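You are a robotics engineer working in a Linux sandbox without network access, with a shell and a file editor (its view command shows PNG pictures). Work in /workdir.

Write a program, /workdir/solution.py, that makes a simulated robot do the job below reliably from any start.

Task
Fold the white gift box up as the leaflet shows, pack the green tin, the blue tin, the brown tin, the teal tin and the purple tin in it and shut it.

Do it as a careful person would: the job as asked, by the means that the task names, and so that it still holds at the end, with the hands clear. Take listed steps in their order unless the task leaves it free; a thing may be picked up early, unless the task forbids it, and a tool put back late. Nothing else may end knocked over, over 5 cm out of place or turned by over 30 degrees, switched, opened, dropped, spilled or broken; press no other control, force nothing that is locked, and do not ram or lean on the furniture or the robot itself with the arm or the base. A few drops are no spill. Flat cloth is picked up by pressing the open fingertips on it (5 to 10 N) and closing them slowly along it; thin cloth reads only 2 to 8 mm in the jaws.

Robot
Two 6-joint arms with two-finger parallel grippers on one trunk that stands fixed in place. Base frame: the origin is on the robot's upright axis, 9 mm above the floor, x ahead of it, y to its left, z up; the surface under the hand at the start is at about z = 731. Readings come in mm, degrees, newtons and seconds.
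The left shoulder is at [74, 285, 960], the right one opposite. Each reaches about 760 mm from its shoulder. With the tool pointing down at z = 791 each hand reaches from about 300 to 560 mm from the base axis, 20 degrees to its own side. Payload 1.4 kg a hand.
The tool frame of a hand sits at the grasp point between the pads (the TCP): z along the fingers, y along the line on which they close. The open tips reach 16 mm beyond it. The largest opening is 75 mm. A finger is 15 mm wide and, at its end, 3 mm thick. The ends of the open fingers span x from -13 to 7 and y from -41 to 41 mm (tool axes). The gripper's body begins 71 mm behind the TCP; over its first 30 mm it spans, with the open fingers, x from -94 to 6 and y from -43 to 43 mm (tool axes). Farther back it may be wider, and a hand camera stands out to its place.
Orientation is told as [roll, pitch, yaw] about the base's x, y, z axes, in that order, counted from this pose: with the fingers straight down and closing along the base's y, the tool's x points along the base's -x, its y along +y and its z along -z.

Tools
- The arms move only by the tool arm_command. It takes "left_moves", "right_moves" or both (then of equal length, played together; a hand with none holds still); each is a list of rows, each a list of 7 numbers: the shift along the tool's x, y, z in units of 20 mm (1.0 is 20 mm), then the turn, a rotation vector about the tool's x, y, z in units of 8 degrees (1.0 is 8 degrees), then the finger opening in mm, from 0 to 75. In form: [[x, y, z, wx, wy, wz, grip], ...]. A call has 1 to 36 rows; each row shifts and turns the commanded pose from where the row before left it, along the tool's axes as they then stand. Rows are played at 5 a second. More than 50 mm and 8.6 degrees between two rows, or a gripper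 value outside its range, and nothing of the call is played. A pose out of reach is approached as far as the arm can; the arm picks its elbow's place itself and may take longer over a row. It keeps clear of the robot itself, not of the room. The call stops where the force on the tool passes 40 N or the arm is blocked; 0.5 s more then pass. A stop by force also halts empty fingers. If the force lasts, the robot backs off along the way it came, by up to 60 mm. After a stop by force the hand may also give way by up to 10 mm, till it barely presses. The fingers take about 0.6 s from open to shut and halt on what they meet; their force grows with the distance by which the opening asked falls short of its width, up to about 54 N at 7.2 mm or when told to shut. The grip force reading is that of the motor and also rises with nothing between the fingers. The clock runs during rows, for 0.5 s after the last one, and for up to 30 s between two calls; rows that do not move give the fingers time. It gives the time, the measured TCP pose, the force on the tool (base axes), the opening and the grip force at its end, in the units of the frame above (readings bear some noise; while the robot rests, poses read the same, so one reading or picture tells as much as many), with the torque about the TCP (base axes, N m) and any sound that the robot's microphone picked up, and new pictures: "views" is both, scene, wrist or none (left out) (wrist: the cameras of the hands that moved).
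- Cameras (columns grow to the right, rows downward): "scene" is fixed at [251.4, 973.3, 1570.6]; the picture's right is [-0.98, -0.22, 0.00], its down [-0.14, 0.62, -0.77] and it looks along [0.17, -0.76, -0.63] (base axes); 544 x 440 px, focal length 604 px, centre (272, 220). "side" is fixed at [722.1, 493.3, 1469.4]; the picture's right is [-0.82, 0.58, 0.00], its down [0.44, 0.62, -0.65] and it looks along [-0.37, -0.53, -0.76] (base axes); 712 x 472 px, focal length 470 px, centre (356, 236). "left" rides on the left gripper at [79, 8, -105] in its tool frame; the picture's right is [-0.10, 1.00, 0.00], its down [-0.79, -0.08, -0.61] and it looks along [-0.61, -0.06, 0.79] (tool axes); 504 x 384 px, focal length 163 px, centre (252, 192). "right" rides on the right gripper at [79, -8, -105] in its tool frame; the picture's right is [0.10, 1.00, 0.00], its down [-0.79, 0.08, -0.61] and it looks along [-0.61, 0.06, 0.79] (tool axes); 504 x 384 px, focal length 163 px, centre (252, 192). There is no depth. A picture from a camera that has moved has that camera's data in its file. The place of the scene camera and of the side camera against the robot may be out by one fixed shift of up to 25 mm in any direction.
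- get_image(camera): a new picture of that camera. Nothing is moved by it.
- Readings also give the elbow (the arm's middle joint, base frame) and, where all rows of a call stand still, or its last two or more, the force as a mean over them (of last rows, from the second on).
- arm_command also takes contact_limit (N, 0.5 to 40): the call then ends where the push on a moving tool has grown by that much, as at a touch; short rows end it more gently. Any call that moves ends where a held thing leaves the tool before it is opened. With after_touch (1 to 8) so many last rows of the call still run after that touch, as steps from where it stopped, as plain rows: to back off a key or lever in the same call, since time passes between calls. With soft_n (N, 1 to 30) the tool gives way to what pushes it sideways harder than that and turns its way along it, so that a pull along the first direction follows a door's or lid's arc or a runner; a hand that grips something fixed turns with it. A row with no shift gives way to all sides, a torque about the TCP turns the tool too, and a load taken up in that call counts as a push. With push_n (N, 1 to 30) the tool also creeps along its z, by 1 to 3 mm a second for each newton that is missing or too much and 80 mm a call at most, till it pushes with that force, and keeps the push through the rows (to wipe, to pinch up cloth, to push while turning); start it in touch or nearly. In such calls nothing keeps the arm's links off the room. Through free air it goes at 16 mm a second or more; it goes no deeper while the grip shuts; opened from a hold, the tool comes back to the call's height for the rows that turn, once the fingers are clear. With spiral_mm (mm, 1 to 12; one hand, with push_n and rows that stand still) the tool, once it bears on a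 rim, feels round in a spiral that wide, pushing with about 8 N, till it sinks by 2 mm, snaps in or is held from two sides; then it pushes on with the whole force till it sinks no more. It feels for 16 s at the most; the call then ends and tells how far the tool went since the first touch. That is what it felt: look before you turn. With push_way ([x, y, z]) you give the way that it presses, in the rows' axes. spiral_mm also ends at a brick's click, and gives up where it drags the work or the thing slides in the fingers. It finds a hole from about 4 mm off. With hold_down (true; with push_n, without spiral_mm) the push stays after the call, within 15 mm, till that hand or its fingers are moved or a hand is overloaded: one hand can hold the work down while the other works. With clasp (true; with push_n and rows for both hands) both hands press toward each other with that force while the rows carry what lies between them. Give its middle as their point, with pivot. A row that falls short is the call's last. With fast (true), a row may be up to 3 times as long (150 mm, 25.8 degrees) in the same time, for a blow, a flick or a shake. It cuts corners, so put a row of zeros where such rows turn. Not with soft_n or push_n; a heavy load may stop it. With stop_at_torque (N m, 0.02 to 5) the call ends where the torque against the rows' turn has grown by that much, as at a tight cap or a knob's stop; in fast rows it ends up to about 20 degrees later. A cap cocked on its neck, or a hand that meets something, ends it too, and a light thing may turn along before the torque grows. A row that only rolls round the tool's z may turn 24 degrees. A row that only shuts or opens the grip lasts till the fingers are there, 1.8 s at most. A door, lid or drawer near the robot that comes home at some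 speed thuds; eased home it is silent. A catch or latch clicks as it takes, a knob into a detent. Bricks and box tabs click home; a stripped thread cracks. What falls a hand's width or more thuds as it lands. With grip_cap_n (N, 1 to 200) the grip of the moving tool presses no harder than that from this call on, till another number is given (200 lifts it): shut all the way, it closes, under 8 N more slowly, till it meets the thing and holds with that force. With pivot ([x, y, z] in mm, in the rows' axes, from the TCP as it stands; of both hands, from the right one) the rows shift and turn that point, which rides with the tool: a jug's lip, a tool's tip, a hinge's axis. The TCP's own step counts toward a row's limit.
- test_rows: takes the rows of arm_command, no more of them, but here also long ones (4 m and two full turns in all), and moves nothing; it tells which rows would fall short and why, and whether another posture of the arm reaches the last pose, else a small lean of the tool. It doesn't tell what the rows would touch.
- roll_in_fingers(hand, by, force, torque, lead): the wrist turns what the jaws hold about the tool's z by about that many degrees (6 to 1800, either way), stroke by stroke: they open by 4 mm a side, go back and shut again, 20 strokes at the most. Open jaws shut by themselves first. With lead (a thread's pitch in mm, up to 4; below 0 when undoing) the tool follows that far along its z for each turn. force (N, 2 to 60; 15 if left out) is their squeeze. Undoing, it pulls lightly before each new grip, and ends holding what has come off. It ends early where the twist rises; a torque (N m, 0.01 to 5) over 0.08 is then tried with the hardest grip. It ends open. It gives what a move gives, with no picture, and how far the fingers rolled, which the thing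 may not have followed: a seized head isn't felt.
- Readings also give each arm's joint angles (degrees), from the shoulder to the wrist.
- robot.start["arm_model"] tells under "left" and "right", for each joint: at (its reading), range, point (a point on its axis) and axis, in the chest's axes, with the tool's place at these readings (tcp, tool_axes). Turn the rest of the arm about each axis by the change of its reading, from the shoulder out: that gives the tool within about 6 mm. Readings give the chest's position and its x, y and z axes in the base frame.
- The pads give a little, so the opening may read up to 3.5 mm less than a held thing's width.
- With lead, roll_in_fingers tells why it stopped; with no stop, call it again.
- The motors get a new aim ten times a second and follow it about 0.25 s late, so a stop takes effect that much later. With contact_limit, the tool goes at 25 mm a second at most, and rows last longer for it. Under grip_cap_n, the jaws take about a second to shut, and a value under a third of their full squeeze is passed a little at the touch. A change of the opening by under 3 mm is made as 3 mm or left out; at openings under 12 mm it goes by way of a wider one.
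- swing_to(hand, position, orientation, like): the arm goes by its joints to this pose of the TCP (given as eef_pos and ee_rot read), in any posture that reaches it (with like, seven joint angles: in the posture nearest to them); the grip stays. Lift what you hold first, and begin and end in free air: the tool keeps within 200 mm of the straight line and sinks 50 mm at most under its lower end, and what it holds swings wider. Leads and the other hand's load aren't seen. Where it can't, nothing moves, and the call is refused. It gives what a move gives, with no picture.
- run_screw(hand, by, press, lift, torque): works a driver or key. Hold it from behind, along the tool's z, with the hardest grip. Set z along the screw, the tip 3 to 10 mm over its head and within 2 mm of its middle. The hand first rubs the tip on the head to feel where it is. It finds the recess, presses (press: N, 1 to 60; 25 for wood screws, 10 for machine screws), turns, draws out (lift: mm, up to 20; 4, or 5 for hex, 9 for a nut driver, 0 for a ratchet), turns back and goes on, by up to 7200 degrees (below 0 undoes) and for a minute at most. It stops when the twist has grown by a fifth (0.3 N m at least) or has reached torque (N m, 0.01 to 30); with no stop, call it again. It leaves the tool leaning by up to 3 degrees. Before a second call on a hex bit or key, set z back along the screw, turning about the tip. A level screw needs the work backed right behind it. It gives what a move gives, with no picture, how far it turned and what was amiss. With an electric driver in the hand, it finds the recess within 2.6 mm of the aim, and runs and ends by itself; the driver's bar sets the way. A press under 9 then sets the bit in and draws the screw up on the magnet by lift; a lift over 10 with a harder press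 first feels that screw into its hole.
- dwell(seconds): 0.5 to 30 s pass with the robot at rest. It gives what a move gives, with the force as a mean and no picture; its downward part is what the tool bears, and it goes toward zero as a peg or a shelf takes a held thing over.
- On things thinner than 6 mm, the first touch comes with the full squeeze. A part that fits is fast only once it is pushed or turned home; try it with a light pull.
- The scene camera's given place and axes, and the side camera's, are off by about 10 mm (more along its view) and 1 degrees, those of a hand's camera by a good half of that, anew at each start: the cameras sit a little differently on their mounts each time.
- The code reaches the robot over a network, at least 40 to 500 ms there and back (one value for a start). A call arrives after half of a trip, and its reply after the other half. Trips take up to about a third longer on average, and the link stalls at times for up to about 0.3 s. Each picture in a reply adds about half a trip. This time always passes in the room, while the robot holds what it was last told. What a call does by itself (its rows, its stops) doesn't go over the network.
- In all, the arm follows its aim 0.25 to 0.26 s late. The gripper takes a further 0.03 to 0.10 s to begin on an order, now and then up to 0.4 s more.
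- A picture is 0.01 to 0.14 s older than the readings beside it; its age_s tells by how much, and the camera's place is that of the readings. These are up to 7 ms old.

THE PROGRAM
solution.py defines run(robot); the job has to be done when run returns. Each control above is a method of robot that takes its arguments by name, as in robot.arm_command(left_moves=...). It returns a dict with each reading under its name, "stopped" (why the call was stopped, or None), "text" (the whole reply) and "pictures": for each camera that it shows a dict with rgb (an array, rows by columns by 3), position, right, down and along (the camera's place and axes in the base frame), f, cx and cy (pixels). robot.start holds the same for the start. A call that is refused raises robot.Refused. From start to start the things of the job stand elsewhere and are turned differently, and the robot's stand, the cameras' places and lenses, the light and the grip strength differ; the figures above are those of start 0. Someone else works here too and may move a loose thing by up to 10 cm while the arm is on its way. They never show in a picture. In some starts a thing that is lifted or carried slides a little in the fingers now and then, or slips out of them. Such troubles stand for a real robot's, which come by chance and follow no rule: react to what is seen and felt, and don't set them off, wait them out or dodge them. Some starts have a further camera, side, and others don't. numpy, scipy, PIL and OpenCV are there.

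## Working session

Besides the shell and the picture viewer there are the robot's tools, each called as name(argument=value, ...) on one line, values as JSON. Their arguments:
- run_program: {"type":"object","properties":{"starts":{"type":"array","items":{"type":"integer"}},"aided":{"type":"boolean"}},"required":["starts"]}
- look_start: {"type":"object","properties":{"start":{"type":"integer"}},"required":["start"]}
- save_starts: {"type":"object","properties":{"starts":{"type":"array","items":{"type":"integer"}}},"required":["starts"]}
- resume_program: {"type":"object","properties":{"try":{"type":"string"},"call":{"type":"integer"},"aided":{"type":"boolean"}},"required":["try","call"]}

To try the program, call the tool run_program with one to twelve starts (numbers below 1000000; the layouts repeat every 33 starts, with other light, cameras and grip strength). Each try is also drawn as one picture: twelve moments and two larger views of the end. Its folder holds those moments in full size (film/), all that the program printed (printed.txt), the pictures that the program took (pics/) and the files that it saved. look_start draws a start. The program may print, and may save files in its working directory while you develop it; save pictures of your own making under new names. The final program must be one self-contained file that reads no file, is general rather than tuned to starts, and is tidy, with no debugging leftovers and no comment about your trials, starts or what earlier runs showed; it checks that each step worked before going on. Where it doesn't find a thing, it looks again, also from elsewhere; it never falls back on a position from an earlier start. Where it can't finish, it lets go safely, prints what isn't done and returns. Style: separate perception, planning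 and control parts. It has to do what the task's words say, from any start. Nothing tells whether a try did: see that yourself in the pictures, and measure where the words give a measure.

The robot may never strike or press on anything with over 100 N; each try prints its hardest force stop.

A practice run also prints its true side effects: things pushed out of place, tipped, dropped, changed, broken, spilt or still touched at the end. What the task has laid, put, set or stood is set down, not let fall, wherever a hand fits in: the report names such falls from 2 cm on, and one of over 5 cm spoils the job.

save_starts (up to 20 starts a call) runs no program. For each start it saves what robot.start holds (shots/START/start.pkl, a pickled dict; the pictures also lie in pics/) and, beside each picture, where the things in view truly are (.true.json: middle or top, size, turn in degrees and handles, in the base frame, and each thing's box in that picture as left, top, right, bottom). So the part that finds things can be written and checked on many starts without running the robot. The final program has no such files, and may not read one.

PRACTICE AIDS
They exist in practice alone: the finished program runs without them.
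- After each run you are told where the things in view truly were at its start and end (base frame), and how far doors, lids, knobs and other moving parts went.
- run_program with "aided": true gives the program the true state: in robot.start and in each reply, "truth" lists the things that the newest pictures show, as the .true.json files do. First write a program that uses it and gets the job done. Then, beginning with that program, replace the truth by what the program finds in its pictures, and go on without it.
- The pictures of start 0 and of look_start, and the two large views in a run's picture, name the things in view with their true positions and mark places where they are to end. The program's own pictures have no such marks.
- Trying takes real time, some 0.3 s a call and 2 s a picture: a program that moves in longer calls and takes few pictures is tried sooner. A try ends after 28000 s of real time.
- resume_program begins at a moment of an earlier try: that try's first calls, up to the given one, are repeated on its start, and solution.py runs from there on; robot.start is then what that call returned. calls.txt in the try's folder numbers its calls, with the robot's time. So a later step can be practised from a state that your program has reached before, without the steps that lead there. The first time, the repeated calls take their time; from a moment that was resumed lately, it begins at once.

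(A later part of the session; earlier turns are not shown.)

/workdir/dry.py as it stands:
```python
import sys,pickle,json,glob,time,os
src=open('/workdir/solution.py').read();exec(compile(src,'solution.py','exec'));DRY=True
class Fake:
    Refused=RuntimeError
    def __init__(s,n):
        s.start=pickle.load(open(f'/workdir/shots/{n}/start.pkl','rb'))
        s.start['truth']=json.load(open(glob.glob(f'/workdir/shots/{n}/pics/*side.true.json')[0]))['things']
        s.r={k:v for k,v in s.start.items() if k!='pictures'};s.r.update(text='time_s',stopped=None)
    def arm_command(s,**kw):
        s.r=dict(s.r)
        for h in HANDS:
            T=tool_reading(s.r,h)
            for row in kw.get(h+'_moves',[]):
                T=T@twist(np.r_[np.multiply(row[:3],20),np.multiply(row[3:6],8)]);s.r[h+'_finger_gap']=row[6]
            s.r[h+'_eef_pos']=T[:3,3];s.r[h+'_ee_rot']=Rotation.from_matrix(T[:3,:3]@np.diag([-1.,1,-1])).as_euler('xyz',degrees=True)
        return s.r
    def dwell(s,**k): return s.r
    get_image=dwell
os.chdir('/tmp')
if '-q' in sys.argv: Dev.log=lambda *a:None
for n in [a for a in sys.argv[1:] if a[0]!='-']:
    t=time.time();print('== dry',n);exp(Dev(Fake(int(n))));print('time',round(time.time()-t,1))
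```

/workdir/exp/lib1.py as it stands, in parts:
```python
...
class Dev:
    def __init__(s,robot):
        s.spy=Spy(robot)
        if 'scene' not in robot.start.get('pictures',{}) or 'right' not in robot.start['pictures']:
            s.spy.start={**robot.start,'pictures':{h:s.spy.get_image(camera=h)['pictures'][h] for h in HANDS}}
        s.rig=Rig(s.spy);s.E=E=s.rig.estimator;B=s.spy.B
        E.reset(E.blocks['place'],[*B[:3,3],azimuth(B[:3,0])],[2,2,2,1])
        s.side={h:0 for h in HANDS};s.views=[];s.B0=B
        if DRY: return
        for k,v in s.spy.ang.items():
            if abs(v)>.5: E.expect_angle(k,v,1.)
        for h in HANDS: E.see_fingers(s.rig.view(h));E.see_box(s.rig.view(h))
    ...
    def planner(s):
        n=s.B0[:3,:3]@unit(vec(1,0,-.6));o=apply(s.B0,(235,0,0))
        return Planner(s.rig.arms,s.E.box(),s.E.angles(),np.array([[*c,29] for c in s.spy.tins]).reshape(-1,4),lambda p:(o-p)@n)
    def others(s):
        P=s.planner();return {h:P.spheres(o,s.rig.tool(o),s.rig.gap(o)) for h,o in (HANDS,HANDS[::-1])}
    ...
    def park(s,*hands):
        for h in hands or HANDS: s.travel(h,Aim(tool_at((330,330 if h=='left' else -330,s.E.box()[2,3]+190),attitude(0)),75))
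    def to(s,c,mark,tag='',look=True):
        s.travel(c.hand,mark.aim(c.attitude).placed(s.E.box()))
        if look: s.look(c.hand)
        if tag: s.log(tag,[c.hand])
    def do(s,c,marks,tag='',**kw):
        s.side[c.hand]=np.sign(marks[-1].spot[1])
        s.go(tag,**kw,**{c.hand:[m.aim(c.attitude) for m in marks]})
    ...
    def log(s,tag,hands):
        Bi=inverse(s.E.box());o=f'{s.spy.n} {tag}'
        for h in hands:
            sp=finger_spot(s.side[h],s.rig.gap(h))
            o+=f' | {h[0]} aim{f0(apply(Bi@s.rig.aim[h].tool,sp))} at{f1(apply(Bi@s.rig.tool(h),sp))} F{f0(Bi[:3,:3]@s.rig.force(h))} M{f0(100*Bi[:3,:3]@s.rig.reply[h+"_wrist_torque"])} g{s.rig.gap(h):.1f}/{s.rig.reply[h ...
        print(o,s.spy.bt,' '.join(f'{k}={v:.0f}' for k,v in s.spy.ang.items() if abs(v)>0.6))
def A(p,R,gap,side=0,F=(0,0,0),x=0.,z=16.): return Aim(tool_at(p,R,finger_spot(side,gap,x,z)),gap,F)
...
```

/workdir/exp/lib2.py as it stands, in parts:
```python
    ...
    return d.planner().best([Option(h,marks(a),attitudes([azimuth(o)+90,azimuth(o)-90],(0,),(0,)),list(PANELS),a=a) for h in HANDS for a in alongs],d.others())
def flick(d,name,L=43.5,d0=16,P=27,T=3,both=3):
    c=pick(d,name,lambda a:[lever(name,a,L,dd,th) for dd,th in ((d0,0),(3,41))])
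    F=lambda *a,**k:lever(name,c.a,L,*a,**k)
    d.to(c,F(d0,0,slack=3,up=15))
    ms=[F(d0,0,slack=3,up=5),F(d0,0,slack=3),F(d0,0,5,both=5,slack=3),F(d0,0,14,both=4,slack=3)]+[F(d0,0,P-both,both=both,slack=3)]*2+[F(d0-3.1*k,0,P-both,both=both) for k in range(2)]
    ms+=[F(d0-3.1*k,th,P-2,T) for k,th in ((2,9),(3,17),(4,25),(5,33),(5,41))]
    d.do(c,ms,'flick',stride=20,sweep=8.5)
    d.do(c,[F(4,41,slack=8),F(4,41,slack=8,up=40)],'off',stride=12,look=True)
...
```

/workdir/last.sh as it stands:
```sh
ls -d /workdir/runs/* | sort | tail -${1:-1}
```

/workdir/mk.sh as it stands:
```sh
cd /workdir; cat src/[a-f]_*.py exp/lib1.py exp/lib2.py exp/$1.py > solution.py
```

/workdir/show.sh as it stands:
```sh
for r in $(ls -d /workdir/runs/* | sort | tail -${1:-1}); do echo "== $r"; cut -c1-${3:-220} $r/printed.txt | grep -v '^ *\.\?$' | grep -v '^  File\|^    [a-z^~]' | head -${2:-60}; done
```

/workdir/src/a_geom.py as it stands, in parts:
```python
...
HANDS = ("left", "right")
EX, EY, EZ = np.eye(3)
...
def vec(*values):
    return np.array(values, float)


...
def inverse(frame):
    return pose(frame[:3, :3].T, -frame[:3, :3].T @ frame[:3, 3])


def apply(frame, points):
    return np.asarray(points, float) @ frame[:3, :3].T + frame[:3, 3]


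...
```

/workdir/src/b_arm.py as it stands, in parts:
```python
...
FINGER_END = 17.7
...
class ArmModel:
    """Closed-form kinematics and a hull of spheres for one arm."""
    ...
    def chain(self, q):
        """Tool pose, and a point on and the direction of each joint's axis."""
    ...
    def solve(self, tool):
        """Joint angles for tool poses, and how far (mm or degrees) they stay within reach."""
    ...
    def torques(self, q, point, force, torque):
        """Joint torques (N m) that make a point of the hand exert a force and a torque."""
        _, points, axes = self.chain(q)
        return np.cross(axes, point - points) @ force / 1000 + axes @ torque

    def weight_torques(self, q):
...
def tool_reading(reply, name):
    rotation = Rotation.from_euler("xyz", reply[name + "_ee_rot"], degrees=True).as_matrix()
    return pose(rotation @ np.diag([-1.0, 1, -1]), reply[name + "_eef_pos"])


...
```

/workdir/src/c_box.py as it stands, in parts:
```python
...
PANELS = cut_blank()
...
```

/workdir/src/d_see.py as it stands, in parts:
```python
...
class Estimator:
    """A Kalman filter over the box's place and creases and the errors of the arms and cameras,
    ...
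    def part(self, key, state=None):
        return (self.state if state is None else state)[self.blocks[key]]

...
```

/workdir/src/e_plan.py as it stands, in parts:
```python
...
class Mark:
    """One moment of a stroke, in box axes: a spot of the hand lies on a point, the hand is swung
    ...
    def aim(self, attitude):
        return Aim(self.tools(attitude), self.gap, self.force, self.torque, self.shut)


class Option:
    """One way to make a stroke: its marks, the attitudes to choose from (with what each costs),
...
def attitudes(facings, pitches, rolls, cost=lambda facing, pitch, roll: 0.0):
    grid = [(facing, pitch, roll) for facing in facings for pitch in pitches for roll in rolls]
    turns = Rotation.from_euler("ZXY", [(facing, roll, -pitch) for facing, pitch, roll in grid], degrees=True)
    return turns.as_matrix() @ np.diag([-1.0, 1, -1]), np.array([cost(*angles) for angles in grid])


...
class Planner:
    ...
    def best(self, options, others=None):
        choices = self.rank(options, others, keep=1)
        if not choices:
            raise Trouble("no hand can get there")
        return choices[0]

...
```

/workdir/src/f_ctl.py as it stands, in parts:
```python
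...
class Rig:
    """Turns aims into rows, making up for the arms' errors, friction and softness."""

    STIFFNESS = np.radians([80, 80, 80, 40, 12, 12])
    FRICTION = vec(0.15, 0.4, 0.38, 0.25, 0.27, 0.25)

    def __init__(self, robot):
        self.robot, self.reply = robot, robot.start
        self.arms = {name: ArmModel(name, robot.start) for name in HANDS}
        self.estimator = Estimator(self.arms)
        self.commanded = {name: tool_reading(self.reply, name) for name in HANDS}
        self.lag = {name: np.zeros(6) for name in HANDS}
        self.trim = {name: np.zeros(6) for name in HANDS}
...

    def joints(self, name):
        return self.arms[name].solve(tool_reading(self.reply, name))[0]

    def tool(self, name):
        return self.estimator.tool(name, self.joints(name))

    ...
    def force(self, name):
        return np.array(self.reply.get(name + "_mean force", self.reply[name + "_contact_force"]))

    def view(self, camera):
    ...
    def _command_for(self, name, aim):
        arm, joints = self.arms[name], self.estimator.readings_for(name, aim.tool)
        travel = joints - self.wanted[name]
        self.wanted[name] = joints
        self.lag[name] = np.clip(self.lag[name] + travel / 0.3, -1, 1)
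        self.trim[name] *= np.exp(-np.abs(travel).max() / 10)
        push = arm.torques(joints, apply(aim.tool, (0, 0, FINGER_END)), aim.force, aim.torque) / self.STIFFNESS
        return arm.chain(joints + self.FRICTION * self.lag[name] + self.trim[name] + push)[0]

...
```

```bash
cd /workdir && cat > exp/e14.py <<'E'
def exp(d):
    d.park();out=[]
    for h,s in (('right',1),('left',-1)):
        for f,p,r,x in ((45,0,0,-20),(45,35,0,50),(45,-25,0,-40),(45,0,40,0),(45,0,-40,0),(90,0,-40,70),(90,0,25,-70),(0,20,25,40)):
            try: c=d.planner().best([Option(h,[Mark((x,-s*60,3+u),(0,0,FINGER_END),0) for u in (0,30)],attitudes([s*f],[p],[s*r]),list(PANELS))],d.others())
            except Trouble: print('skip',h,f,p,r);continue
            pt=c.marks[0].point;sp=vec(5.7 if p>0 else -8 if p<0 else 0,-3*np.sign(s*r),FINGER_END)
            M=lambda F=(0,0,0),u=0:Mark(pt+(0,0,u),sp,0,F)
            def rec(F): out.append((h,(f,p,r),sp,F,{k:v for k,v in d.rig.reply.items() if k not in('pictures','truth')},d.rig.commanded[h],d.spy.B,d.spy.n))
            d.to(c,M(u=14));d.do(c,[M(u=6)],stride=4);rec(None)
            for F in ((0,0,-2),(0,0,-5),(0,0,-9),(0,0,-14),(0,0,-20),(4,0,-20),(-4,0,-20),(0,4,-20),(0,-4,-20),(0,0,-26),(0,0,-14),(0,0,-5)):
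                d.do(c,[M(F)],stride=3);rec(F)
            d.do(c,[M(),M(u=30)])
        d.park(h)
    pickle.dump((dict(d.spy.start),out,d.E.state),open('press.pkl','wb'))
E
./mk.sh e14; python3 dry.py -q 20 17 | tail
```

```text
== dry 20
skip right 45 -25 0
skip right 45 0 40
time 0.9
== dry 17
skip right 45 -25 0
skip left 45 -25 0
time 0.9
```

run_program(starts=[20,17], aided=true)

```text
start 20: the program ran to its end; ended at 288 s after 228 calls; force stops 0; side effects: none; picture: runs/028_start20/film.png
truly, at the start (base frame, mm): white gift box middle [362.0, 14.0, 748.0], turned 16.0 degrees; tin middle [401.0, -287.0, 759.0], turned -101.0 degrees; white gift box inside top [361.0, 16.0, 749.0], turned 16.0 degrees; tin middle [213.0, -246.0, 759.0], turned -81.0 degrees; tin middle [291.0, -235.0, 759.0], turned -1.0 degrees; tin middle [599.0, -340.0, 759.0], turned -48.0 degrees; tin middle [499.0, -232.0, 759.0], turned 147.0 degrees; white gift box left side middle [253.0, -18.0, 748.0], turned to 0.0 degrees (shut 90.0, open 0.0); white gift box left back ear middle [220.0, 95.0, 748.0], turned to 0.0 degrees (shut 90.0, open 0.0); white gift box back wall middle [329.0, 127.0, 748.0], turned to -0.0 degrees (shut 90.0, open 0.0); white gift box left front ear middle [287.0, -133.0, 748.0], turned to 0.0 degrees (shut 90.0, open 0.0); white gift box front wall middle [395.0, -100.0, 748.0], turned to -0.0 degrees (shut 90.0, open 0.0); white gift box wall top middle [402.0, -123.0, 748.0], turned to 0.0 degrees (shut 90.0, open 0.0); white gift box right side middle [470.0, 46.0, 748.0], turned to 0.0 degrees (shut 90.0, open 0.0); white gift box inner wall middle [409.0, -147.0, 748.0], turned to 0.0 degrees (shut 90.0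, open 0.0); white gift box left lid wing middle [196.0, 209.0, 748.0], turned to 0.0 degrees (shut 90.0, open 0.0)
truly, at the end (base frame, mm): white gift box middle [362.0, 17.0, 748.0], turned 16.0 degrees; tin middle [401.0, -287.0, 759.0], turned -101.0 degrees; white gift box inside top [362.0, 18.0, 749.0], turned 16.0 degrees; tin middle [213.0, -246.0, 759.0], turned -81.0 degrees; tin middle [291.0, -235.0, 759.0], turned -1.0 degrees; tin middle [599.0, -340.0, 759.0], turned -48.0 degrees; tin middle [499.0, -232.0, 759.0], turned 147.0 degrees; white gift box lid flap middle [267.0, 343.0, 748.0], turned to 0.0 degrees (shut 90.0, open 0.0); white gift box right lid wing middle [396.0, 271.0, 748.0], turned to 0.0 degrees (shut 90.0, open 0.0); white gift box lid middle [297.0, 239.0, 748.0], turned to -0.0 degrees (shut 90.0, open 0.0); driftwood stick middle [346.0, -477.0, 755.0], turned -96.0 degrees; driftwood stick middle [282.0, -493.0, 755.0], turned -100.0 degrees; driftwood stick middle [225.0, -470.0, 755.0], turned -101.0 degrees; drag knob middle [339.0, 519.0, 756.0], turned -98.0 degrees; white gift box left lid wing middle [197.0, 212.0, 748.0], turned to 0.0 degrees (shut 90.0, open 0.0); new spool middle [438.0, 505.0, 766.0], turned 172.0 degrees
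truly, parts that move: white gift box left side turns from 90 (shut) to 0 (open) degrees: 0 at the start, 0 to 0 on the way, 0 at the end; white gift box left back ear turns from 90 (shut) to 0 (open) degrees: 0 at the start, 0 to 0 on the way, 0 at the end; white gift box back wall turns from 90 (shut) to 0 (open) degrees: -0 at the start, -0 to -0 on the way, 0 at the end; white gift box left front ear turns from 90 (shut) to 0 (open) degrees: 0 at the start, 0 to 0 on the way, 0 at the end; white gift box front wall turns from 90 (shut) to 0 (open) degrees: -0 at the start, -0 to -0 on the way, 0 at the end; white gift box wall top turns from 90 (shut) to 0 (open) degrees: 0 at the start, 0 to 0 on the way, -0 at the end; white gift box right side turns from 90 (shut) to 0 (open) degrees: 0 at the start, 0 to 0 on the way, 0 at the end; white gift box inner wall turns from 90 (shut) to 0 (open) degrees: 0 at the start, 0 to 0 on the way, -0 at the end
                                                                                                                                                                                                                                                                                                                                                                                                                                                                                                                                                                                                                                                                                                                                                                                                                                                                                                                                                                                                                                                                                                                                                                                                                                                                                                                                                                                                                                                                                      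                                                                                                                                                                                                                                                                                                                                                                                                                                                                                                                                                                                                                                                                                                                                                                                                                                                                                                                                                                                                                                                                                                            .

start 17: the program ran to its end; ended at 296 s after 228 calls; force stops 0; side effects: none; picture: runs/028_start17/film.png
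truly, at the start (base frame, mm): white gift box middle [397.0, 7.0, 749.0], turned 1.0 degrees; tin middle [282.0, -220.0, 761.0], turned 53.0 degrees; white gift box inside top [397.0, 8.0, 751.0], turned 1.0 degrees; tin middle [643.0, -173.0, 761.0], turned 69.0 degrees; tin middle [533.0, -191.0, 761.0], turned 82.0 degrees; tin middle [219.0, -108.0, 761.0], turned -7.0 degrees; tin middle [543.0, -335.0, 761.0], turned 13.0 degrees; white gift box left side middle [284.0, 4.0, 749.0], turned to 0.0 degrees (shut 90.0, open 0.0); white gift box left back ear middle [281.0, 121.0, 749.0], turned to 0.0 degrees (shut 90.0, open 0.0); white gift box left front ear middle [287.0, -116.0, 749.0], turned to 0.0 degrees (shut 90.0, open 0.0); white gift box back wall middle [394.0, 125.0, 749.0], turned to -0.0 degrees (shut 90.0, open 0.0); white gift box front wall middle [400.0, -112.0, 749.0], turned to -0.0 degrees (shut 90.0, open 0.0); white gift box wall top middle [401.0, -136.0, 749.0], turned to 0.0 degrees (shut 90.0, open 0.0); white gift box left lid wing middle [288.0, 238.0, 749.0], turned to 0.0 degrees (shut 90.0, open 0.0); white gift box inner wall middle [401.0, -161.0, 749.0], turned to 0.0 degrees (shut 90.0, open 0.0); driftwood stick middle [258.0, -418.0, 756.0], turned -101.0 degrees
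truly, at the end (base frame, mm): white gift box middle [403.0, 5.0, 749.0], turned 2.0 degrees; tin middle [282.0, -220.0, 761.0], turned 53.0 degrees; white gift box inside top [403.0, 7.0, 751.0], turned 2.0 degrees; tin middle [643.0, -173.0, 761.0], turned 69.0 degrees; tin middle [533.0, -191.0, 761.0], turned 82.0 degrees; tin middle [219.0, -108.0, 761.0], turned -7.0 degrees; tin middle [543.0, -335.0, 761.0], turned 13.0 degrees; white gift box lid flap middle [393.0, 345.0, 749.0], turned to 0.0 degrees (shut 90.0, open 0.0); driftwood stick middle [379.0, -426.0, 756.0], turned -96.0 degrees; driftwood stick middle [258.0, -418.0, 756.0], turned -101.0 degrees; driftwood stick middle [315.0, -442.0, 756.0], turned -100.0 degrees; white gift box left lid wing middle [292.0, 237.0, 749.0], turned to 0.0 degrees (shut 90.0, open 0.0); white gift box lid middle [396.0, 237.0, 749.0], turned to 0.0 degrees (shut 90.0, open 0.0); driftwood stick middle [433.0, -469.0, 756.0], turned -104.0 degrees; white gift box inner wall middle [408.0, -162.0, 749.0], turned to -0.0 degrees (shut 90.0, open 0.0); white gift box right lid wing middle [500.0, 243.0, 749.0], turned to 0.0 degrees (shut 90.0, open 0.0)
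truly, parts that move: white gift box left side turns from 90 (shut) to 0 (open) degrees: 0 at the start, 0 to 0 on the way, 0 at the end; white gift box left back ear turns from 90 (shut) to 0 (open) degrees: 0 at the start, 0 to 0 on the way, 0 at the end; white gift box left front ear turns from 90 (shut) to 0 (open) degrees: 0 at the start, 0 to 0 on the way, 0 at the end; white gift box back wall turns from 90 (shut) to 0 (open) degrees: -0 at the start, -0 to -0 on the way, -0 at the end; white gift box front wall turns from 90 (shut) to 0 (open) degrees: -0 at the start, -0 to -0 on the way, 0 at the end; white gift box wall top turns from 90 (shut) to 0 (open) degrees: 0 at the start, 0 to 0 on the way, -0 at the end; white gift box left lid wing turns from 90 (shut) to 0 (open) degrees: 0 at the start, 0 to 0 on the way, 0 at the end; white gift box inner wall turns from 90 (shut) to 0 (open) degrees: 0 at the start, 0 to 0 on the way, -0 at the end
                                                                                                                                                                                                                                                                                                                                                                                                                                                                                                                                                                                                                                                                                                                                                                                                                                                                                                                                                                                                                                                                                                                                                                                                                                                                                                                                                                                                                                                                                  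                                                                                                                                                                                                                                                                                                                                                                                                                                                                                                                                                                                                                                                                                                                                                                                                                                                                                                                                                                                                                                                                                                                .
```

```bash
cd /workdir && ./show.sh 2; for r in $(./last.sh 2); do cp $r/press.pkl data/press_${r##*start}.pkl; done; cat > /tmp/p.py <<'E'
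exec(open('/workdir/dev.py').read())
for n in (20,17):
    st,out,state=pickle.load(open(f'/workdir/data/press_{n}.pkl','rb'));arms={h:ArmModel(h,st) for h in HANDS};E=Estimator(arms);E.state=state
    last=None
    for h,att,sp,F,r,cmd,B,k in out:
        if h!='right' or n!=20 or att not in ((45,0,0),(90,0,-40),(45,35,0)): continue
        T=tool_reading(r,h);q=arms[h].solve(T)[0];tau=arms[h].torques(q,T[:3,3],r[h+'_contact_force'],r[h+'_wrist_torque'])
        if att!=last: print(att,q,arms[h].weight_torques(q));last=att
        print(F,apply(inverse(B)@E.tool(h,q),sp),B[:3,:3].T@r[h+'_contact_force'],tau,B[:2,3])
E
python3 /tmp/p.py
```

```text
== /workdir/runs/028_start17
skip right 45 -25 0
   MARGIN right 1
skip left 45 -25 0
== /workdir/runs/028_start20
skip right 45 -25 0
skip right 45 0 40
(45, 0, 0) [ 43.2  46.2  88.5  43.3  89.1 -20.8] [ 0.  10.5  4.5  0.3  0.   0. ]
None [-25.9 -63.3   6.7] [0.2 0.1 1.2] [-0.  -0.4 -0.3  0.   0.1  0. ] [362.  14.]
(0, 0, -2) [-27.8 -63.9   1.5] [ 1.1 -0.5  5.4] [-0.4 -2.1 -1.2  0.1  0.2 -0.1] [362.  14.]
(0, 0, -5) [-27.7 -64.    1.1] [2.9 1.5 6.5] [ 0.  -3.1 -2.4 -0.6  0.1 -0. ] [362.  14.]
(0, 0, -9) [-27.9 -64.    0.4] [-0.  -1.5  9.9] [-0.5 -3.6 -1.6  0.5  0.3 -0. ] [362.  14.]
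(0, 0, -14) [-28.8 -63.1  -0.4] [-0.5 -0.4 13.4] [-0.  -4.8 -2.1  0.7  0.3  0. ] [362.  14.]
(0, 0, -20) [-29.2 -62.8  -1. ] [ 1.3  0.1 18.4] [-0.2 -7.  -3.7  0.4  0.3 -0. ] [362.  14.]
(4, 0, -20) [-27.4 -65.2  -0.7] [-1.6  0.8 16.2] [ 0.5 -5.8 -2.5  0.9  0.   0.1] [362.  14.]
(-4, 0, -20) [-31.2 -62.5  -2.1] [ 3.   0.5 21. ] [-0.3 -8.3 -4.8  0.1  0.5 -0.1] [362.  14.]
(0, 4, -20) [-29.3 -61.   -1. ] [ 2.7 -2.  18.3] [-1.2 -7.1 -3.8  0.3  0.8 -0.1] [362.  14.]
(0, -4, -20) [-28.  -66.3  -1.4] [ 1.1  2.9 21.4] [ 0.9 -8.4 -4.6  0.3 -0.1  0. ] [362.  14.]
(0, 0, -26) [-29.8 -62.7  -2.1] [ 0.4 -0.3 23.8] [-0.2 -8.9 -4.3  0.8  0.3  0. ] [362.  14.]
(0, 0, -14) [-28.7 -63.2  -0.3] [ 2.3  0.9 14.8] [-0.1 -6.  -3.6 -0.1  0.2 -0.1] [362.  14.]
(0, 0, -5) [-27.1 -64.7   1.4] [4.6 3.1 5. ] [ 0.3 -2.9 -2.9 -1.1  0.  -0.1] [362.  14.]
(45, 35, 0) [ 33.4  35.4 112.7  -2.1  73.5 -25.8] [0.  9.4 4.6 1.  0.1 0. ]
None [ 44.5 -65.4   7.9] [-0.8 -0.5  1.1] [-0.1 -0.3  0.1  0.1 -0.  -0. ] [362.  14.]
(0, 0, -2) [ 41.5 -65.6   1.6] [-1.4 -1.7  4.9] [-0.5 -1.7 -0.5  0.   0.   0. ] [362.  14.]
(0, 0, -5) [ 40.7 -64.7   1.3] [-0.9 -2.1  6.1] [-0.7 -2.3 -1.1 -0.3  0.1 -0.1] [362.  14.]
(0, 0, -9) [ 40.9 -66.6  -0. ] [-5.8 -1.  13.9] [ 0.5 -4.7 -1.3  0.  -0.5  0.2] [362.  14.]
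(0, 0, -14) [ 39.7 -65.8  -1. ] [-3.7 -1.5 19.7] [-0.1 -7.6 -3.6 -0.9 -0.5  0.1] [362.  14.]
(0, 0, -20) [ 39.1 -65.7  -2.6] [-6.4 -3.2 25. ] [-0.4 -9.2 -3.8 -0.8 -0.5  0.2] [362.  14.]
(4, 0, -20) [ 40.1 -67.1  -2.1] [-9.1 -1.7 22. ] [ 0.8 -7.5 -2.1 -0.  -0.9  0.3] [362.  14.]
(-4, 0, -20) [ 36.9 -63.4  -3.2] [-5.1 -5.  27.2] [ -1.3 -10.4  -4.8  -1.4  -0.3   0. ] [362.  14.]
(0, 4, -20) [ 38.3 -61.9  -1.7] [-3.3 -4.4 20.3] [-1.3 -7.7 -3.6 -0.9 -0.1  0. ] [362.  14.]
(0, -4, -20) [ 39.3 -68.   -2.7] [-3.9  0.6 23.6] [ 0.9 -9.2 -4.8 -1.4 -1.   0.2] [362.  14.]
(0, 0, -26) [ 35.9 -64.8  -7.4] [-5.5 -4.  28.8] [ -0.8 -10.9  -5.   -1.4  -0.5   0.1] [362.  14.]
(0, 0, -14) [ 39.8 -65.   -1. ] [-5.3 -1.1 15.3] [ 0.3 -5.5 -2.  -0.3 -0.6  0.2] [362.  14.]
(0, 0, -5) [ 41.  -65.2   1.4] [-3.8 -0.5  5.2] [ 0.4 -1.6  0.1  0.3 -0.3  0.1] [362.  14.]
(90, 0, -40) [ 48.5  39.8 117.5 -15.4 109.3 -66.2] [ 0.   9.4  4.1  1.1 -0.1  0. ]
None [ 64.5 -67.2   8.5] [-0.5 -0.2  0.7] [ 0.  -0.2  0.   0.   0.1 -0. ] [362.  14.]
(0, 0, -2) [ 60.9 -66.5   1.8] [-3.7 -2.   4.3] [-0.2 -1.1  0.5  0.3  0.4 -0. ] [363.  14.]
(0, 0, -5) [ 59.8 -65.7   1. ] [-0.8  0.7  5.4] [ 0.5 -2.3 -1.3 -0.5  0.2 -0.2] [364.  14.]
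(0, 0, -9) [ 60.  -65.7  -0.1] [-4.4 -1.6  8.3] [ 0.1 -2.8 -0.4 -0.2  0.7 -0.2] [364.  14.]
(0, 0, -14) [ 59.4 -65.5  -2.2] [-5.4  0.3 17.4] [ 1.  -6.7 -2.8 -1.2  1.1 -0.4] [364.  14.]
(0, 0, -20) [ 57.8 -65.8  -3.6] [-6.8 -0.1 23. ] [ 1.1 -8.8 -3.6 -1.7  1.5 -0.6] [364.  15.]
(4, 0, -20) [ 58.6 -66.7  -2.9] [-10.4  -2.3  20.7] [ 0.7 -7.1 -1.5 -0.7  1.6 -0.3] [364.  15.]
(-4, 0, -20) [ 56.4 -64.6  -4.4] [-3.7 -0.9 20.9] [ 0.3 -8.3 -3.9 -1.9  1.6 -0.7] [364.  15.]
(0, 4, -20) [ 57.2 -62.5  -3.3] [-6.2 -4.4 19.6] [-1.  -7.1 -2.2 -1.2  2.1 -0.4] [364.  15.]
(0, -4, -20) [ 57.5 -67.6  -4.6] [-8.6  1.2 22.4] [ 2.  -8.5 -3.2 -1.6  1.2 -0.5] [364.  15.]
(0, 0, -26) [ 56.9 -65.7  -5.9] [-7.9 -0.5 26.7] [  1.1 -10.1  -4.1  -2.    1.9  -0.7] [364.  15.]
(0, 0, -14) [ 59.7 -66.8  -1.9] [-7.  -0.2 13.4] [ 1.  -4.8 -1.2 -0.6  1.  -0.2] [364.  15.]
(0, 0, -5) [ 60.4 -66.5   0.4] [-5.3 -2.5  7.8] [-0.3 -2.4  0.1  0.   0.8 -0. ] [364.  15.]
```

```bash
cd /workdir && cat > /tmp/p.py <<'E'
exec(open('/workdir/dev.py').read())
from scipy.optimize import least_squares
np.set_printoptions(precision=3)
for n in (20,17):
    st,out,state=pickle.load(open(f'/workdir/data/press_{n}.pkl','rb'));arms={h:ArmModel(h,st) for h in HANDS};E=Estimator(arms);E.state=state
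    for hand in HANDS:
        G={}
        for h,att,sp,F,r,cmd,B,k in out:
            if h!=hand or F is None or F[2]>-4: continue
            T=tool_reading(r,h);q=arms[h].solve(T)[0];tau=arms[h].torques(q,T[:3,3],r[h+'_contact_force'],r[h+'_wrist_torque'])
            _,pts,ax=arms[h].chain(q);p=apply(T,sp);J=np.radians(np.cross(ax,p-pts)).T
            G.setdefault(att,[]).append((p,J,tau,np.array(r[h+'_contact_force']),arms[h].weight_torques(q),q-arms[h].solve(cmd)[0]))
        def res(x,back):
            o=[]
            for g in G.values():
                P=np.array([p+J@(x[:6]*tau+back*x[7:13]*np.tanh((tau+w)/.2))+x[6]*F*(0,0,1) for p,J,tau,F,w,_ in g]);o.append((P-P.mean(0)).ravel())
            return np.r_[np.concatenate(o),x*.3]
        for back in (0,1):
            s=least_squares(res,np.zeros(13),args=(back,),loss='soft_l1',f_scale=.5);print(n,hand,s.x[:7+6*back],np.sqrt(np.mean(s.fun**2)).round(2))
        A=np.array([(t,e) for g in G.values() for _,_,t,_,_,e in g]);print('   K',[np.degrees(np.polyfit(A[:,1,j],A[:,0,j],1)[0]).round(0) for j in range(6)],'sag',E.part((hand,'sag')))
E
python3 /tmp/p.py
```

```text
20 left [ 0.153  0.088 -0.033  0.118  0.306  1.832 -0.056] 0.7
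20 left [ 0.108  0.079 -0.033  0.048  0.311  0.134 -0.051  0.034  0.076 -0.005  0.042  0.108  0.743] 0.67
   K [np.float64(86.0), np.float64(76.0), np.float64(59.0), np.float64(10.0), np.float64(11.0), np.float64(9.0)] sag [-0.     0.041  0.198  0.363  0.325 -0.   ]
20 right [ 0.165  0.11  -0.056  0.174  0.508 -0.089 -0.058] 0.7
20 right [ 0.141  0.102 -0.067  0.132  0.442 -1.055 -0.046  0.031  0.072  0.076 -0.005  0.114  0.68 ] 0.65
   K [np.float64(73.0), np.float64(79.0), np.float64(71.0), np.float64(11.0), np.float64(11.0), np.float64(11.0)] sag [0.    0.026 0.084 0.398 0.329 0.   ]
17 left [ 0.112  0.071 -0.027  0.05   0.298  3.919 -0.043] 0.66
17 left [ 0.092  0.067 -0.047  0.034  0.297  2.274 -0.036  0.018  0.051  0.05  -0.006  0.119  0.775] 0.61
   K [np.float64(85.0), np.float64(77.0), np.float64(73.0), np.float64(10.0), np.float64(11.0), np.float64(10.0)] sag [0.    0.024 0.163 0.391 0.316 0.   ]
17 right [ 0.125  0.114 -0.066  0.154  0.323  1.574 -0.155] 0.73
17 right [ 0.073  0.135 -0.129  0.282  0.19  -0.119 -0.195  0.07   0.075  0.093 -0.09   0.282  0.384] 0.6
   K [np.float64(87.0), np.float64(78.0), np.float64(59.0), np.float64(11.0), np.float64(11.0), np.float64(9.0)] sag [-0.     0.061  0.123  0.444  0.373 -0.   ]
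```

```bash
cd /workdir && cat > /tmp/p2.py <<'E'
exec(open('/workdir/dev.py').read())
np.set_printoptions(precision=2)
for n in (20,17):
    st,out,state=pickle.load(open(f'/workdir/data/press_{n}.pkl','rb'));arms={h:ArmModel(h,st) for h in HANDS}
    for hand in HANDS:
        G={}
        for h,att,sp,F,r,cmd,B,k in out:
            if h!=hand: continue
            T=tool_reading(r,h);q=arms[h].solve(T)[0];tau=arms[h].torques(q,T[:3,3],r[h+'_contact_force'],r[h+'_wrist_torque'])
            G.setdefault(att,[]).append((tau,q-arms[h].solve(cmd)[0]))
        A=np.concatenate([np.array(g)-np.mean(g,0) for g in G.values()]);K=(A[:,0]*A[:,1]).sum(0)/(A[:,1]**2).sum(0)
        print(n,hand,'K',np.degrees(K),'rms',(A[:,0]-K*A[:,1]).std(0))
        if n==20:
          for att,g in G.items(): g=np.array(g);print('   ',att,'offset deg',(g[:,1]-g[:,0]/K).mean(0),'hover tau',g[0,0])
E
python3 /tmp/p2.py
```

```text
20 left K [91.29 75.5  67.39 10.67 10.43  9.41] rms [0.44 0.58 0.72 0.47 0.14 0.07]
    (45, 0, 0) offset deg [-0.2  -0.11  0.23  0.26  0.15 -0.23] hover tau [ 0.32  0.48  0.9   0.55 -0.13 -0.03]
    (45, 35, 0) offset deg [-0.1  -0.24  0.43 -0.5   0.06 -0.15] hover tau [-0.07 -0.35 -0.    0.06  0.04 -0.03]
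    (45, -25, 0) offset deg [-0.11 -0.41  0.78 -0.34 -0.21 -0.08] hover tau [ 0.28  0.55  0.79  0.49 -0.16  0.08]
    (45, 0, 40) offset deg [-0.23 -0.49  0.34 -1.37  0.33 -0.18] hover tau [-0.15 -0.2  -0.49 -0.29  0.02 -0.01]
    (45, 0, -40) offset deg [-0.1  -0.17  0.22 -0.19 -0.07 -0.01] hover tau [ 0.14  0.2   0.71  0.59 -0.18 -0.03]
    (90, 0, -40) offset deg [ 0.03 -0.39  0.31 -0.94 -0.89 -0.22] hover tau [-0.11 -0.47 -0.6  -0.24  0.09 -0.09]
    (90, 0, 25) offset deg [-0.15 -0.53  0.28 -0.49  0.1   0.05] hover tau [-0.14  0.08  0.14  0.09  0.02  0.02]
    (0, 20, 25) offset deg [-0.25 -0.24  0.13 -0.73  0.22 -0.14] hover tau [ 0.38  0.25  0.59  0.34 -0.19  0.02]
20 right K [75.21 79.16 75.67 11.57  9.95  9.61] rms [0.42 0.56 0.75 0.42 0.15 0.08]
    (45, 0, 0) offset deg [ 0.16  0.07  0.44  0.3  -0.09  0.18] hover tau [-0.01 -0.45 -0.27  0.03  0.06  0.02]
    (45, 35, 0) offset deg [ 0.03 -0.27  0.1  -0.25  0.2  -0.29] hover tau [-0.06 -0.27  0.09  0.13 -0.   -0.01]
    (45, 0, -40) offset deg [ 0.08 -0.47  0.26  0.2  -0.46  0.28] hover tau [-0.04 -0.1   0.68  0.6   0.14 -0.01]
    (90, 0, -40) offset deg [-0.02 -0.35  0.15 -1.01 -0.97  0.12] hover tau [ 0.03 -0.2   0.02  0.03  0.05 -0.04]
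    (90, 0, 25) offset deg [ 0.15 -0.29  0.05 -0.25  0.13  0.03] hover tau [ 0.25  0.44  1.32  1.1  -0.15  0.23]
    (0, 20, 25) offset deg [-0.06 -0.28  0.16 -0.28  0.53 -0.5 ] hover tau [ 0.57 -0.9  -0.69 -0.21 -0.21  0.06]
17 left K [89.67 79.33 78.36  9.39 10.39  9.17] rms [0.49 0.62 0.78 0.51 0.13 0.07]
17 right K [88.86 79.82 69.24 11.05 10.6   9.77] rms [0.41 0.65 0.9  0.57 0.15 0.07]
```

```bash
cd /workdir && sed -i "s/tau=arms\[h\].torques(q,T\[:3,3\],r\[h+'_contact_force'\],r\[h+'_wrist_torque'\])/tau=np.radians([80,80,80,10,10,10])*(q-arms[h].solve(cmd)[0])/; /print('   K'/d" /tmp/p.py && python3 /tmp/p.py; cat >> /tmp/p2.py <<'E'
st,out,state=pickle.load(open(f'/workdir/data/press_20.pkl','rb'));arms={h:ArmModel(h,st) for h in HANDS};np.set_printoptions(precision=1)
for h,att,sp,F,r,cmd,B,k in out:
    if h!='right' or att not in ((45,0,0),(90,0,-40)): continue
    T=tool_reading(r,h);q=arms[h].solve(T)[0];tau=np.radians([80,80,80,10,10,10])*(q-arms[h].solve(cmd)[0])
    _,pts,ax=arms[h].chain(q);Jt=np.cross(ax,apply(T,sp)-pts)/1000;W=1/vec(.2,.55,.55,.06,.06,.06)
    f=np.linalg.lstsq(Jt*W[:,None],tau*W,rcond=None)[0]
    print('>',F,B[:3,:3].T@f,B[:3,:3].T@r[h+'_contact_force'],(tau-Jt@f)*W)
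E
python3 /tmp/p2.py | grep '^>'
```

```text
20 left [ 0.22   0.005  0.063  0.339  0.477 -0.102  0.062] 0.72
20 left [ 0.151  0.008  0.045  0.277  0.368 -0.521  0.058  0.024  0.019  0.029  0.013  0.331  0.014] 0.69
20 right [0.173 0.    0.061 0.446 0.615 0.416 0.136] 0.66
20 right [0.114 0.001 0.056 0.304 0.458 0.683 0.135 0.047 0.055 0.012 0.059 0.336 0.103] 0.61
17 left [0.195 0.017 0.046 0.262 0.426 1.202 0.052] 0.62
17 left [ 0.18   0.023  0.02   0.137  0.343  0.483  0.041 -0.007  0.045  0.031  0.016  0.199  0.715] 0.58
17 right [ 0.186  0.048  0.021  0.398  0.449  0.178 -0.03 ] 0.64
17 right [ 0.145  0.055 -0.006  0.047  0.368 -0.035 -0.045  0.023  0.101  0.038  0.164  0.251 -0.012] 0.54
> None [ 0.2 -0.   1.3] [0.2 0.1 1.2] [ 0.4 -0.5  0.9 -0.1  0.3  0.1]
> (0, 0, -2) [0.1 0.  3.6] [ 1.1 -0.5  5.4] [ 0.4 -0.4  0.9 -0.1  0.3 -0. ]
> (0, 0, -5) [0.4 0.1 6. ] [2.9 1.5 6.5] [ 0.  -0.7  1.2 -0.1  0.   0.1]
> (0, 0, -9) [0.7 0.3 9.3] [-0.  -1.5  9.9] [ 0.3 -0.8  1.6 -0.2  0.3  0.3]
> (0, 0, -14) [ 0.9  0.4 13.7] [-0.5 -0.4 13.4] [ 1.1 -0.2  0.7 -0.1  0.8  0.3]
> (0, 0, -20) [ 1.4  0.6 19. ] [ 1.3  0.1 18.4] [ 1.6 -0.1  0.6 -0.1  1.1  0.2]
> (4, 0, -20) [-0.2  1.  16.8] [-1.6  0.8 16.2] [ 0.3 -0.6  1.2 -0.2  0.5  1.2]
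> (-4, 0, -20) [ 3.2  0.  20.5] [ 3.   0.5 21. ] [ 1.4  0.   0.3  0.   0.7 -0.7]
> (0, 4, -20) [ 2.2 -2.2 17.8] [ 2.7 -2.  18.3] [ 1.1 -0.1  0.6 -0.1  0.9  0.7]
> (0, -4, -20) [ 0.6  3.3 19.9] [ 1.1  2.9 21.4] [ 1.1  0.8 -1.1  0.1  0.7  0.2]
> (0, 0, -26) [ 1.9  0.8 24. ] [ 0.4 -0.3 23.8] [ 1.8  0.4 -0.1 -0.   1.2  0.4]
> (0, 0, -14) [ 0.8  0.6 13.7] [ 2.3  0.9 14.8] [ 1.1  0.3 -0.1 -0.   0.8  0.4]
> (0, 0, -5) [0.3 0.2 5.8] [4.6 3.1 5. ] [-0.6 -0.3  0.3 -0.  -0.4 -0.1]
> None [-0.1  0.2  0.3] [-0.5 -0.2  0.7] [-0.5 -1.2  0.4  0.2 -0.5 -0.5]
> (0, 0, -2) [-2.   0.2  3.1] [-3.7 -2.   4.3] [-0.4 -0.9 -0.3  0.3 -0.4 -0.7]
> (0, 0, -5) [-2.9 -0.   5.5] [-0.8  0.7  5.4] [-0.6 -1.5 -0.9  0.6 -0.7 -1. ]
> (0, 0, -9) [-3.3 -0.4  8.4] [-4.4 -1.6  8.3] [-0.9 -2.3 -1.1  0.8 -1.  -1.4]
> (0, 0, -14) [-4.3 -0.7 12.9] [-5.4  0.3 17.4] [-0.9 -2.4 -0.6  0.9 -1.1 -2. ]
> (0, 0, -20) [-6.3 -1.  19.1] [-6.8 -0.1 23. ] [-1.1 -2.7  1.   0.6 -1.2 -2.3]
> (4, 0, -20) [-8.3 -0.7 19.1] [-10.4  -2.3  20.7] [-0.8 -2.1  0.9  0.4 -0.9 -1.4]
> (-4, 0, -20) [-5.1 -1.3 19.6] [-3.7 -0.9 20.9] [-1.2 -3.1 -0.2  1.  -1.4 -2.6]
> (0, 4, -20) [-5.8 -3.8 20.1] [-6.2 -4.4 19.6] [-0.6 -1.4  2.9 -0.3 -0.6 -0.8]
> (0, -4, -20) [-8.9  2.3 21.2] [-8.6  1.2 22.4] [-0.4 -1.  -0.3  0.5 -0.5 -1.4]
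> (0, 0, -26) [-9.8 -1.4 26.8] [-7.9 -0.5 26.7] [-0.4 -1.   0.2  0.5 -0.6 -2. ]
> (0, 0, -14) [-5.6 -0.5 15.6] [-7.  -0.2 13.4] [ 0.2  0.4  0.7 -0.3  0.1  0.1]
> (0, 0, -5) [-3.4  0.4  8.3] [-5.3 -2.5  7.8] [ 0.8  2.1  1.6 -1.   0.9  2. ]
```

```bash
cd /workdir && python3 - <<'E'
p='src/f_ctl.py';s=open(p).read()
s=s.replace('''    STIFFNESS = np.radians([80, 80, 80, 40, 12, 12])
''','''    STIFFNESS = np.radians([80, 80, 80, 10, 10, 10])
    FLEX = vec(0.18, 0.035, 0.06, 0.35, 0.45, 0.4)
''')
s=s.replace('''    def joints(self, name):
        return self.arms[name].solve(tool_reading(self.reply, name))[0]
''','''    def load(self, name):
        """Torques (N m) that bear on the joints, from how far they trail their commands."""
        read, commanded = self.arms[name].solve(np.array([tool_reading(self.reply, name), self.commanded[name]]))[0]
        return self.STIFFNESS * (read - commanded)

    def joints(self, name):
        return self.arms[name].solve(tool_reading(self.reply, name))[0] + self.FLEX * self.load(name)
''')
s=s.replace('''        return np.array(self.reply.get(name + "_mean force", self.reply[name + "_contact_force"]))
''','''        """The force on the fingertips that best explains the load on the joints."""
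        arm, weights = self.arms[name], 1 / (self.FRICTION * self.STIFFNESS)
        rates = arm.torques(self.joints(name), apply(self.tool(name), (0, 0, FINGER_END)), np.eye(3), np.zeros((3, 3)))
        return np.linalg.lstsq(rates * weights[:, None], self.load(name) * weights, rcond=None)[0]
''')
s=s.replace('aim.force, aim.torque) / self.STIFFNESS','aim.force, aim.torque)').replace('self.trim[name] + push)[0]','self.trim[name]\n                         + push * (1 / self.STIFFNESS + self.FLEX))[0]')
open(p,'w').write(s)
s=open('exp/lib2.py').read()
s=s.replace("def flick(d,name,L=43.5,d0=16,P=27,T=3,both=3):","def flick(d,name,L=43.5,d0=16,P=27,T=3,both=3,S=2):").replace("""    d.do(c,ms,'flick'""","""    for m in ms[5:]: m.force=m.force-S*np.cross(EZ,PANELS[name].axis)
    d.do(c,ms,'flick'""")
open('exp/lib2.py','w').write(s)
open('exp/e15.py','w').write('''
def exp(d):
    d.park()
    for name,L in (('side+',43.5),('side-',43.5),('wing+',35.6),('wing-',35.6),('flap',35.3),('inner',40.7)):
      for k in range(3):
        try: flick(d,name,L)
        except Trouble as e: print(name,e);break
        if d.spy.ang.get(name,9)>8: break
      d.park()
''')
s=open('exp/lib1.py').read()
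s=s.replace("if abs(v)>0.6))","if abs(v-s.shown.get(k,0))>1.5));s.shown.update({k:v for k,v in s.spy.ang.items() if abs(v-s.shown.get(k,0))>1.5})").replace("s.views=[];","s.views=[];s.shown={};")
open('exp/lib1.py','w').write(s)
E
./mk.sh e15; python3 dry.py -q 0 14 20 2 | tail -30
```

```text
== dry 0
time 1.1
== dry 14
wing- no hand can get there
time 0.8
== dry 20
wing- no hand can get there
time 0.7
== dry 2
time 0.7
```

run_program(starts=[2,20], aided=true)

```text
start 2: the program ran to its end; ended at 138 s after 72 calls; force stops 3, the hardest at 46 N; side effects: none; picture: runs/029_start2/film.png
truly, at the start (base frame, mm): white gift box middle [355.0, 39.0, 744.0], turned -1.0 degrees; tin middle [436.0, -219.0, 756.0], turned 89.0 degrees; white gift box inside top [355.0, 41.0, 746.0], turned -1.0 degrees; tin middle [262.0, -205.0, 756.0], turned -22.0 degrees; tin middle [545.0, -143.0, 756.0], turned -175.0 degrees; tin middle [643.0, -70.0, 756.0], turned 123.0 degrees; tin middle [559.0, -45.0, 756.0], turned 105.0 degrees; white gift box inner wall middle [353.0, -128.0, 744.0], turned to 0.0 degrees (shut 90.0, open 0.0); white gift box wall top middle [353.0, -104.0, 744.0], turned to 0.0 degrees (shut 90.0, open 0.0); white gift box front wall middle [353.0, -79.0, 744.0], turned to -0.0 degrees (shut 90.0, open 0.0); white gift box left side middle [242.0, 41.0, 744.0], turned to 0.0 degrees (shut 90.0, open 0.0); white gift box left front ear middle [240.0, -79.0, 744.0], turned to -0.0 degrees (shut 90.0, open 0.0); white gift box left back ear middle [244.0, 159.0, 744.0], turned to 0.0 degrees (shut 90.0, open 0.0); driftwood stick middle [407.0, -373.0, 751.0], turned -88.0 degrees; driftwood stick middle [287.0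, -383.0, 751.0], turned -93.0 degrees; white gift box right front ear middle [466.0, -83.0, 744.0], turned to -0.0 degrees (shut 90.0, open 0.0)
truly, at the end (base frame, mm): white gift box middle [366.0, 29.0, 744.0], turned -3.0 degrees; tin middle [436.0, -219.0, 756.0], turned 89.0 degrees; white gift box inside top [366.0, 31.0, 746.0], turned -3.0 degrees; tin middle [262.0, -205.0, 756.0], turned -22.0 degrees; tin middle [545.0, -143.0, 756.0], turned -175.0 degrees; tin middle [643.0, -70.0, 756.0], turned 123.0 degrees; tin middle [559.0, -45.0, 756.0], turned 105.0 degrees; driftwood stick middle [287.0, -383.0, 751.0], turned -93.0 degrees; white gift box lid flap middle [382.0, 368.0, 748.0], turned to 13.7 degrees (shut 90.0, open 0.0); driftwood stick middle [347.0, -398.0, 751.0], turned -92.0 degrees; driftwood stick middle [407.0, -373.0, 751.0], turned -88.0 degrees; white gift box lid middle [377.0, 260.0, 744.0], turned to 0.0 degrees (shut 90.0, open 0.0); white gift box left lid wing middle [273.0, 268.0, 744.0], turned to 0.2 degrees (shut 90.0, open 0.0); driftwood stick middle [467.0, -409.0, 751.0], turned -96.0 degrees; white gift box right lid wing middle [480.0, 258.0, 744.0], turned to 0.5 degrees (shut 90.0, open 0.0); white gift box back wall middle [371.0, 147.0, 744.0], turned to 0.0 degrees (shut 90.0, open 0.0)
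truly, parts that move: white gift box inner wall turns from 90 (shut) to 0 (open) degrees: 0 at the start, 0 to 37 on the way, 12.9 at the end; white gift box wall top turns from 90 (shut) to 0 (open) degrees: 0 at the start, -0.3 to 3.4 on the way, -0.3 at the end; white gift box front wall turns from 90 (shut) to 0 (open) degrees: -0 at the start, -0.2 to 0.3 on the way, -0.1 at the end; white gift box left side turns from 90 (shut) to 0 (open) degrees: 0 at the start, 0 to 0.1 on the way, 0.1 at the end; white gift box left front ear turns from 90 (shut) to 0 (open) degrees: -0 at the start, -0 to 0.1 on the way, 0.1 at the end; white gift box left back ear turns from 90 (shut) to 0 (open) degrees: 0 at the start, 0 to 0.1 on the way, 0.1 at the end; white gift box right front ear turns from 90 (shut) to 0 (open) degrees: -0 at the start, -0 to 0.3 on the way, 0.3 at the end; white gift box lid flap turns from 90 (shut) to 0 (open) degrees: 0 at the start, 0 to 13.7 on the way, 13.7 at the end
                                                                                                                                                                                                                                                                                                                                                                                                                                                                                                                                                                                                                                                                                                                                                                                                                                                                                                                                                                                                                                                                                                                                                                                                                                                                                                                                                                                                                                           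                                                                                                                                                                                                                                                                                                                                                                                                                                                                                                                                                                                                                                                                                                                                                                                                                                                                                                                                                                                                                                                                                                                                                       .

start 20: the program ran to its end; ended at 144 s after 69 calls; force stops 1, the hardest at 40 N; side effects: none; picture: runs/029_start20/film.png
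truly, at the start (base frame, mm): white gift box middle [362.0, 14.0, 748.0], turned 16.0 degrees; tin middle [401.0, -287.0, 759.0], turned -101.0 degrees; white gift box inside top [361.0, 16.0, 749.0], turned 16.0 degrees; tin middle [213.0, -246.0, 759.0], turned -81.0 degrees; tin middle [291.0, -235.0, 759.0], turned -1.0 degrees; tin middle [599.0, -340.0, 759.0], turned -48.0 degrees; tin middle [499.0, -232.0, 759.0], turned 147.0 degrees; white gift box left side middle [253.0, -18.0, 748.0], turned to 0.0 degrees (shut 90.0, open 0.0); white gift box left back ear middle [220.0, 95.0, 748.0], turned to 0.0 degrees (shut 90.0, open 0.0); white gift box back wall middle [329.0, 127.0, 748.0], turned to -0.0 degrees (shut 90.0, open 0.0); white gift box left front ear middle [287.0, -133.0, 748.0], turned to 0.0 degrees (shut 90.0, open 0.0); white gift box front wall middle [395.0, -100.0, 748.0], turned to -0.0 degrees (shut 90.0, open 0.0); white gift box wall top middle [402.0, -123.0, 748.0], turned to 0.0 degrees (shut 90.0, open 0.0); white gift box right side middle [470.0, 46.0, 748.0], turned to 0.0 degrees (shut 90.0, open 0.0); white gift box inner wall middle [409.0, -147.0, 748.0], turned to 0.0 degrees (shut 90.0, open 0.0); white gift box left lid wing middle [196.0, 209.0, 748.0], turned to 0.0 degrees (shut 90.0, open 0.0)
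truly, at the end (base frame, mm): white gift box middle [364.0, 29.0, 748.0], turned 17.0 degrees; tin middle [401.0, -287.0, 759.0], turned -101.0 degrees; white gift box inside top [363.0, 31.0, 749.0], turned 17.0 degrees; tin middle [213.0, -246.0, 759.0], turned -81.0 degrees; tin middle [291.0, -235.0, 759.0], turned -1.0 degrees; tin middle [599.0, -340.0, 759.0], turned -48.0 degrees; tin middle [499.0, -232.0, 759.0], turned 147.0 degrees; white gift box lid flap middle [266.0, 355.0, 748.0], turned to 0.2 degrees (shut 90.0, open 0.0); white gift box right lid wing middle [395.0, 283.0, 753.0], turned to 16.7 degrees (shut 90.0, open 0.0); white gift box lid middle [297.0, 251.0, 748.0], turned to 0.0 degrees (shut 90.0, open 0.0); driftwood stick middle [346.0, -477.0, 755.0], turned -96.0 degrees; white gift box left lid wing middle [197.0, 224.0, 748.0], turned to 0.0 degrees (shut 90.0, open 0.0); driftwood stick middle [282.0, -493.0, 755.0], turned -100.0 degrees; driftwood stick middle [225.0, -470.0, 755.0], turned -101.0 degrees; drag knob middle [339.0, 519.0, 756.0], turned -98.0 degrees; new spool middle [438.0, 505.0, 766.0], turned 172.0 degrees
truly, parts that move: white gift box left side turns from 90 (shut) to 0 (open) degrees: 0 at the start, 0 to 44.1 on the way, 17.1 at the end; white gift box left back ear turns from 90 (shut) to 0 (open) degrees: 0 at the start, 0 to 0 on the way, 0 at the end; white gift box back wall turns from 90 (shut) to 0 (open) degrees: -0 at the start, -0.1 to 0.2 on the way, -0 at the end; white gift box left front ear turns from 90 (shut) to 0 (open) degrees: 0 at the start, 0 to 0.2 on the way, 0.2 at the end; white gift box front wall turns from 90 (shut) to 0 (open) degrees: -0 at the start, -0.1 to 0.4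 on the way, 0 at the end; white gift box wall top turns from 90 (shut) to 0 (open) degrees: 0 at the start, -0.2 to 6.1 on the way, -0.2 at the end; white gift box right side turns from 90 (shut) to 0 (open) degrees: 0 at the start, 0 to 5.8 on the way, 4.1 at the end; white gift box inner wall turns from 90 (shut) to 0 (open) degrees: 0 at the start, 0 to 34.6 on the way, 11.7 at the end
                                                                                                                                                                                                                                                                                                                                                                                                                                                                                                                                                                                                                                                                                                                                                                                                                                                                                                                                                                                                                                                                                                                                                                                                                                                                                                                                                                                                                                                                                                                                                                                                                                                                                                                                                                                                                                                                                                                                                                                                                                                                                       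                                                                                                                                                                                                                                                                                                                                                                                                                                                                                                           .
```

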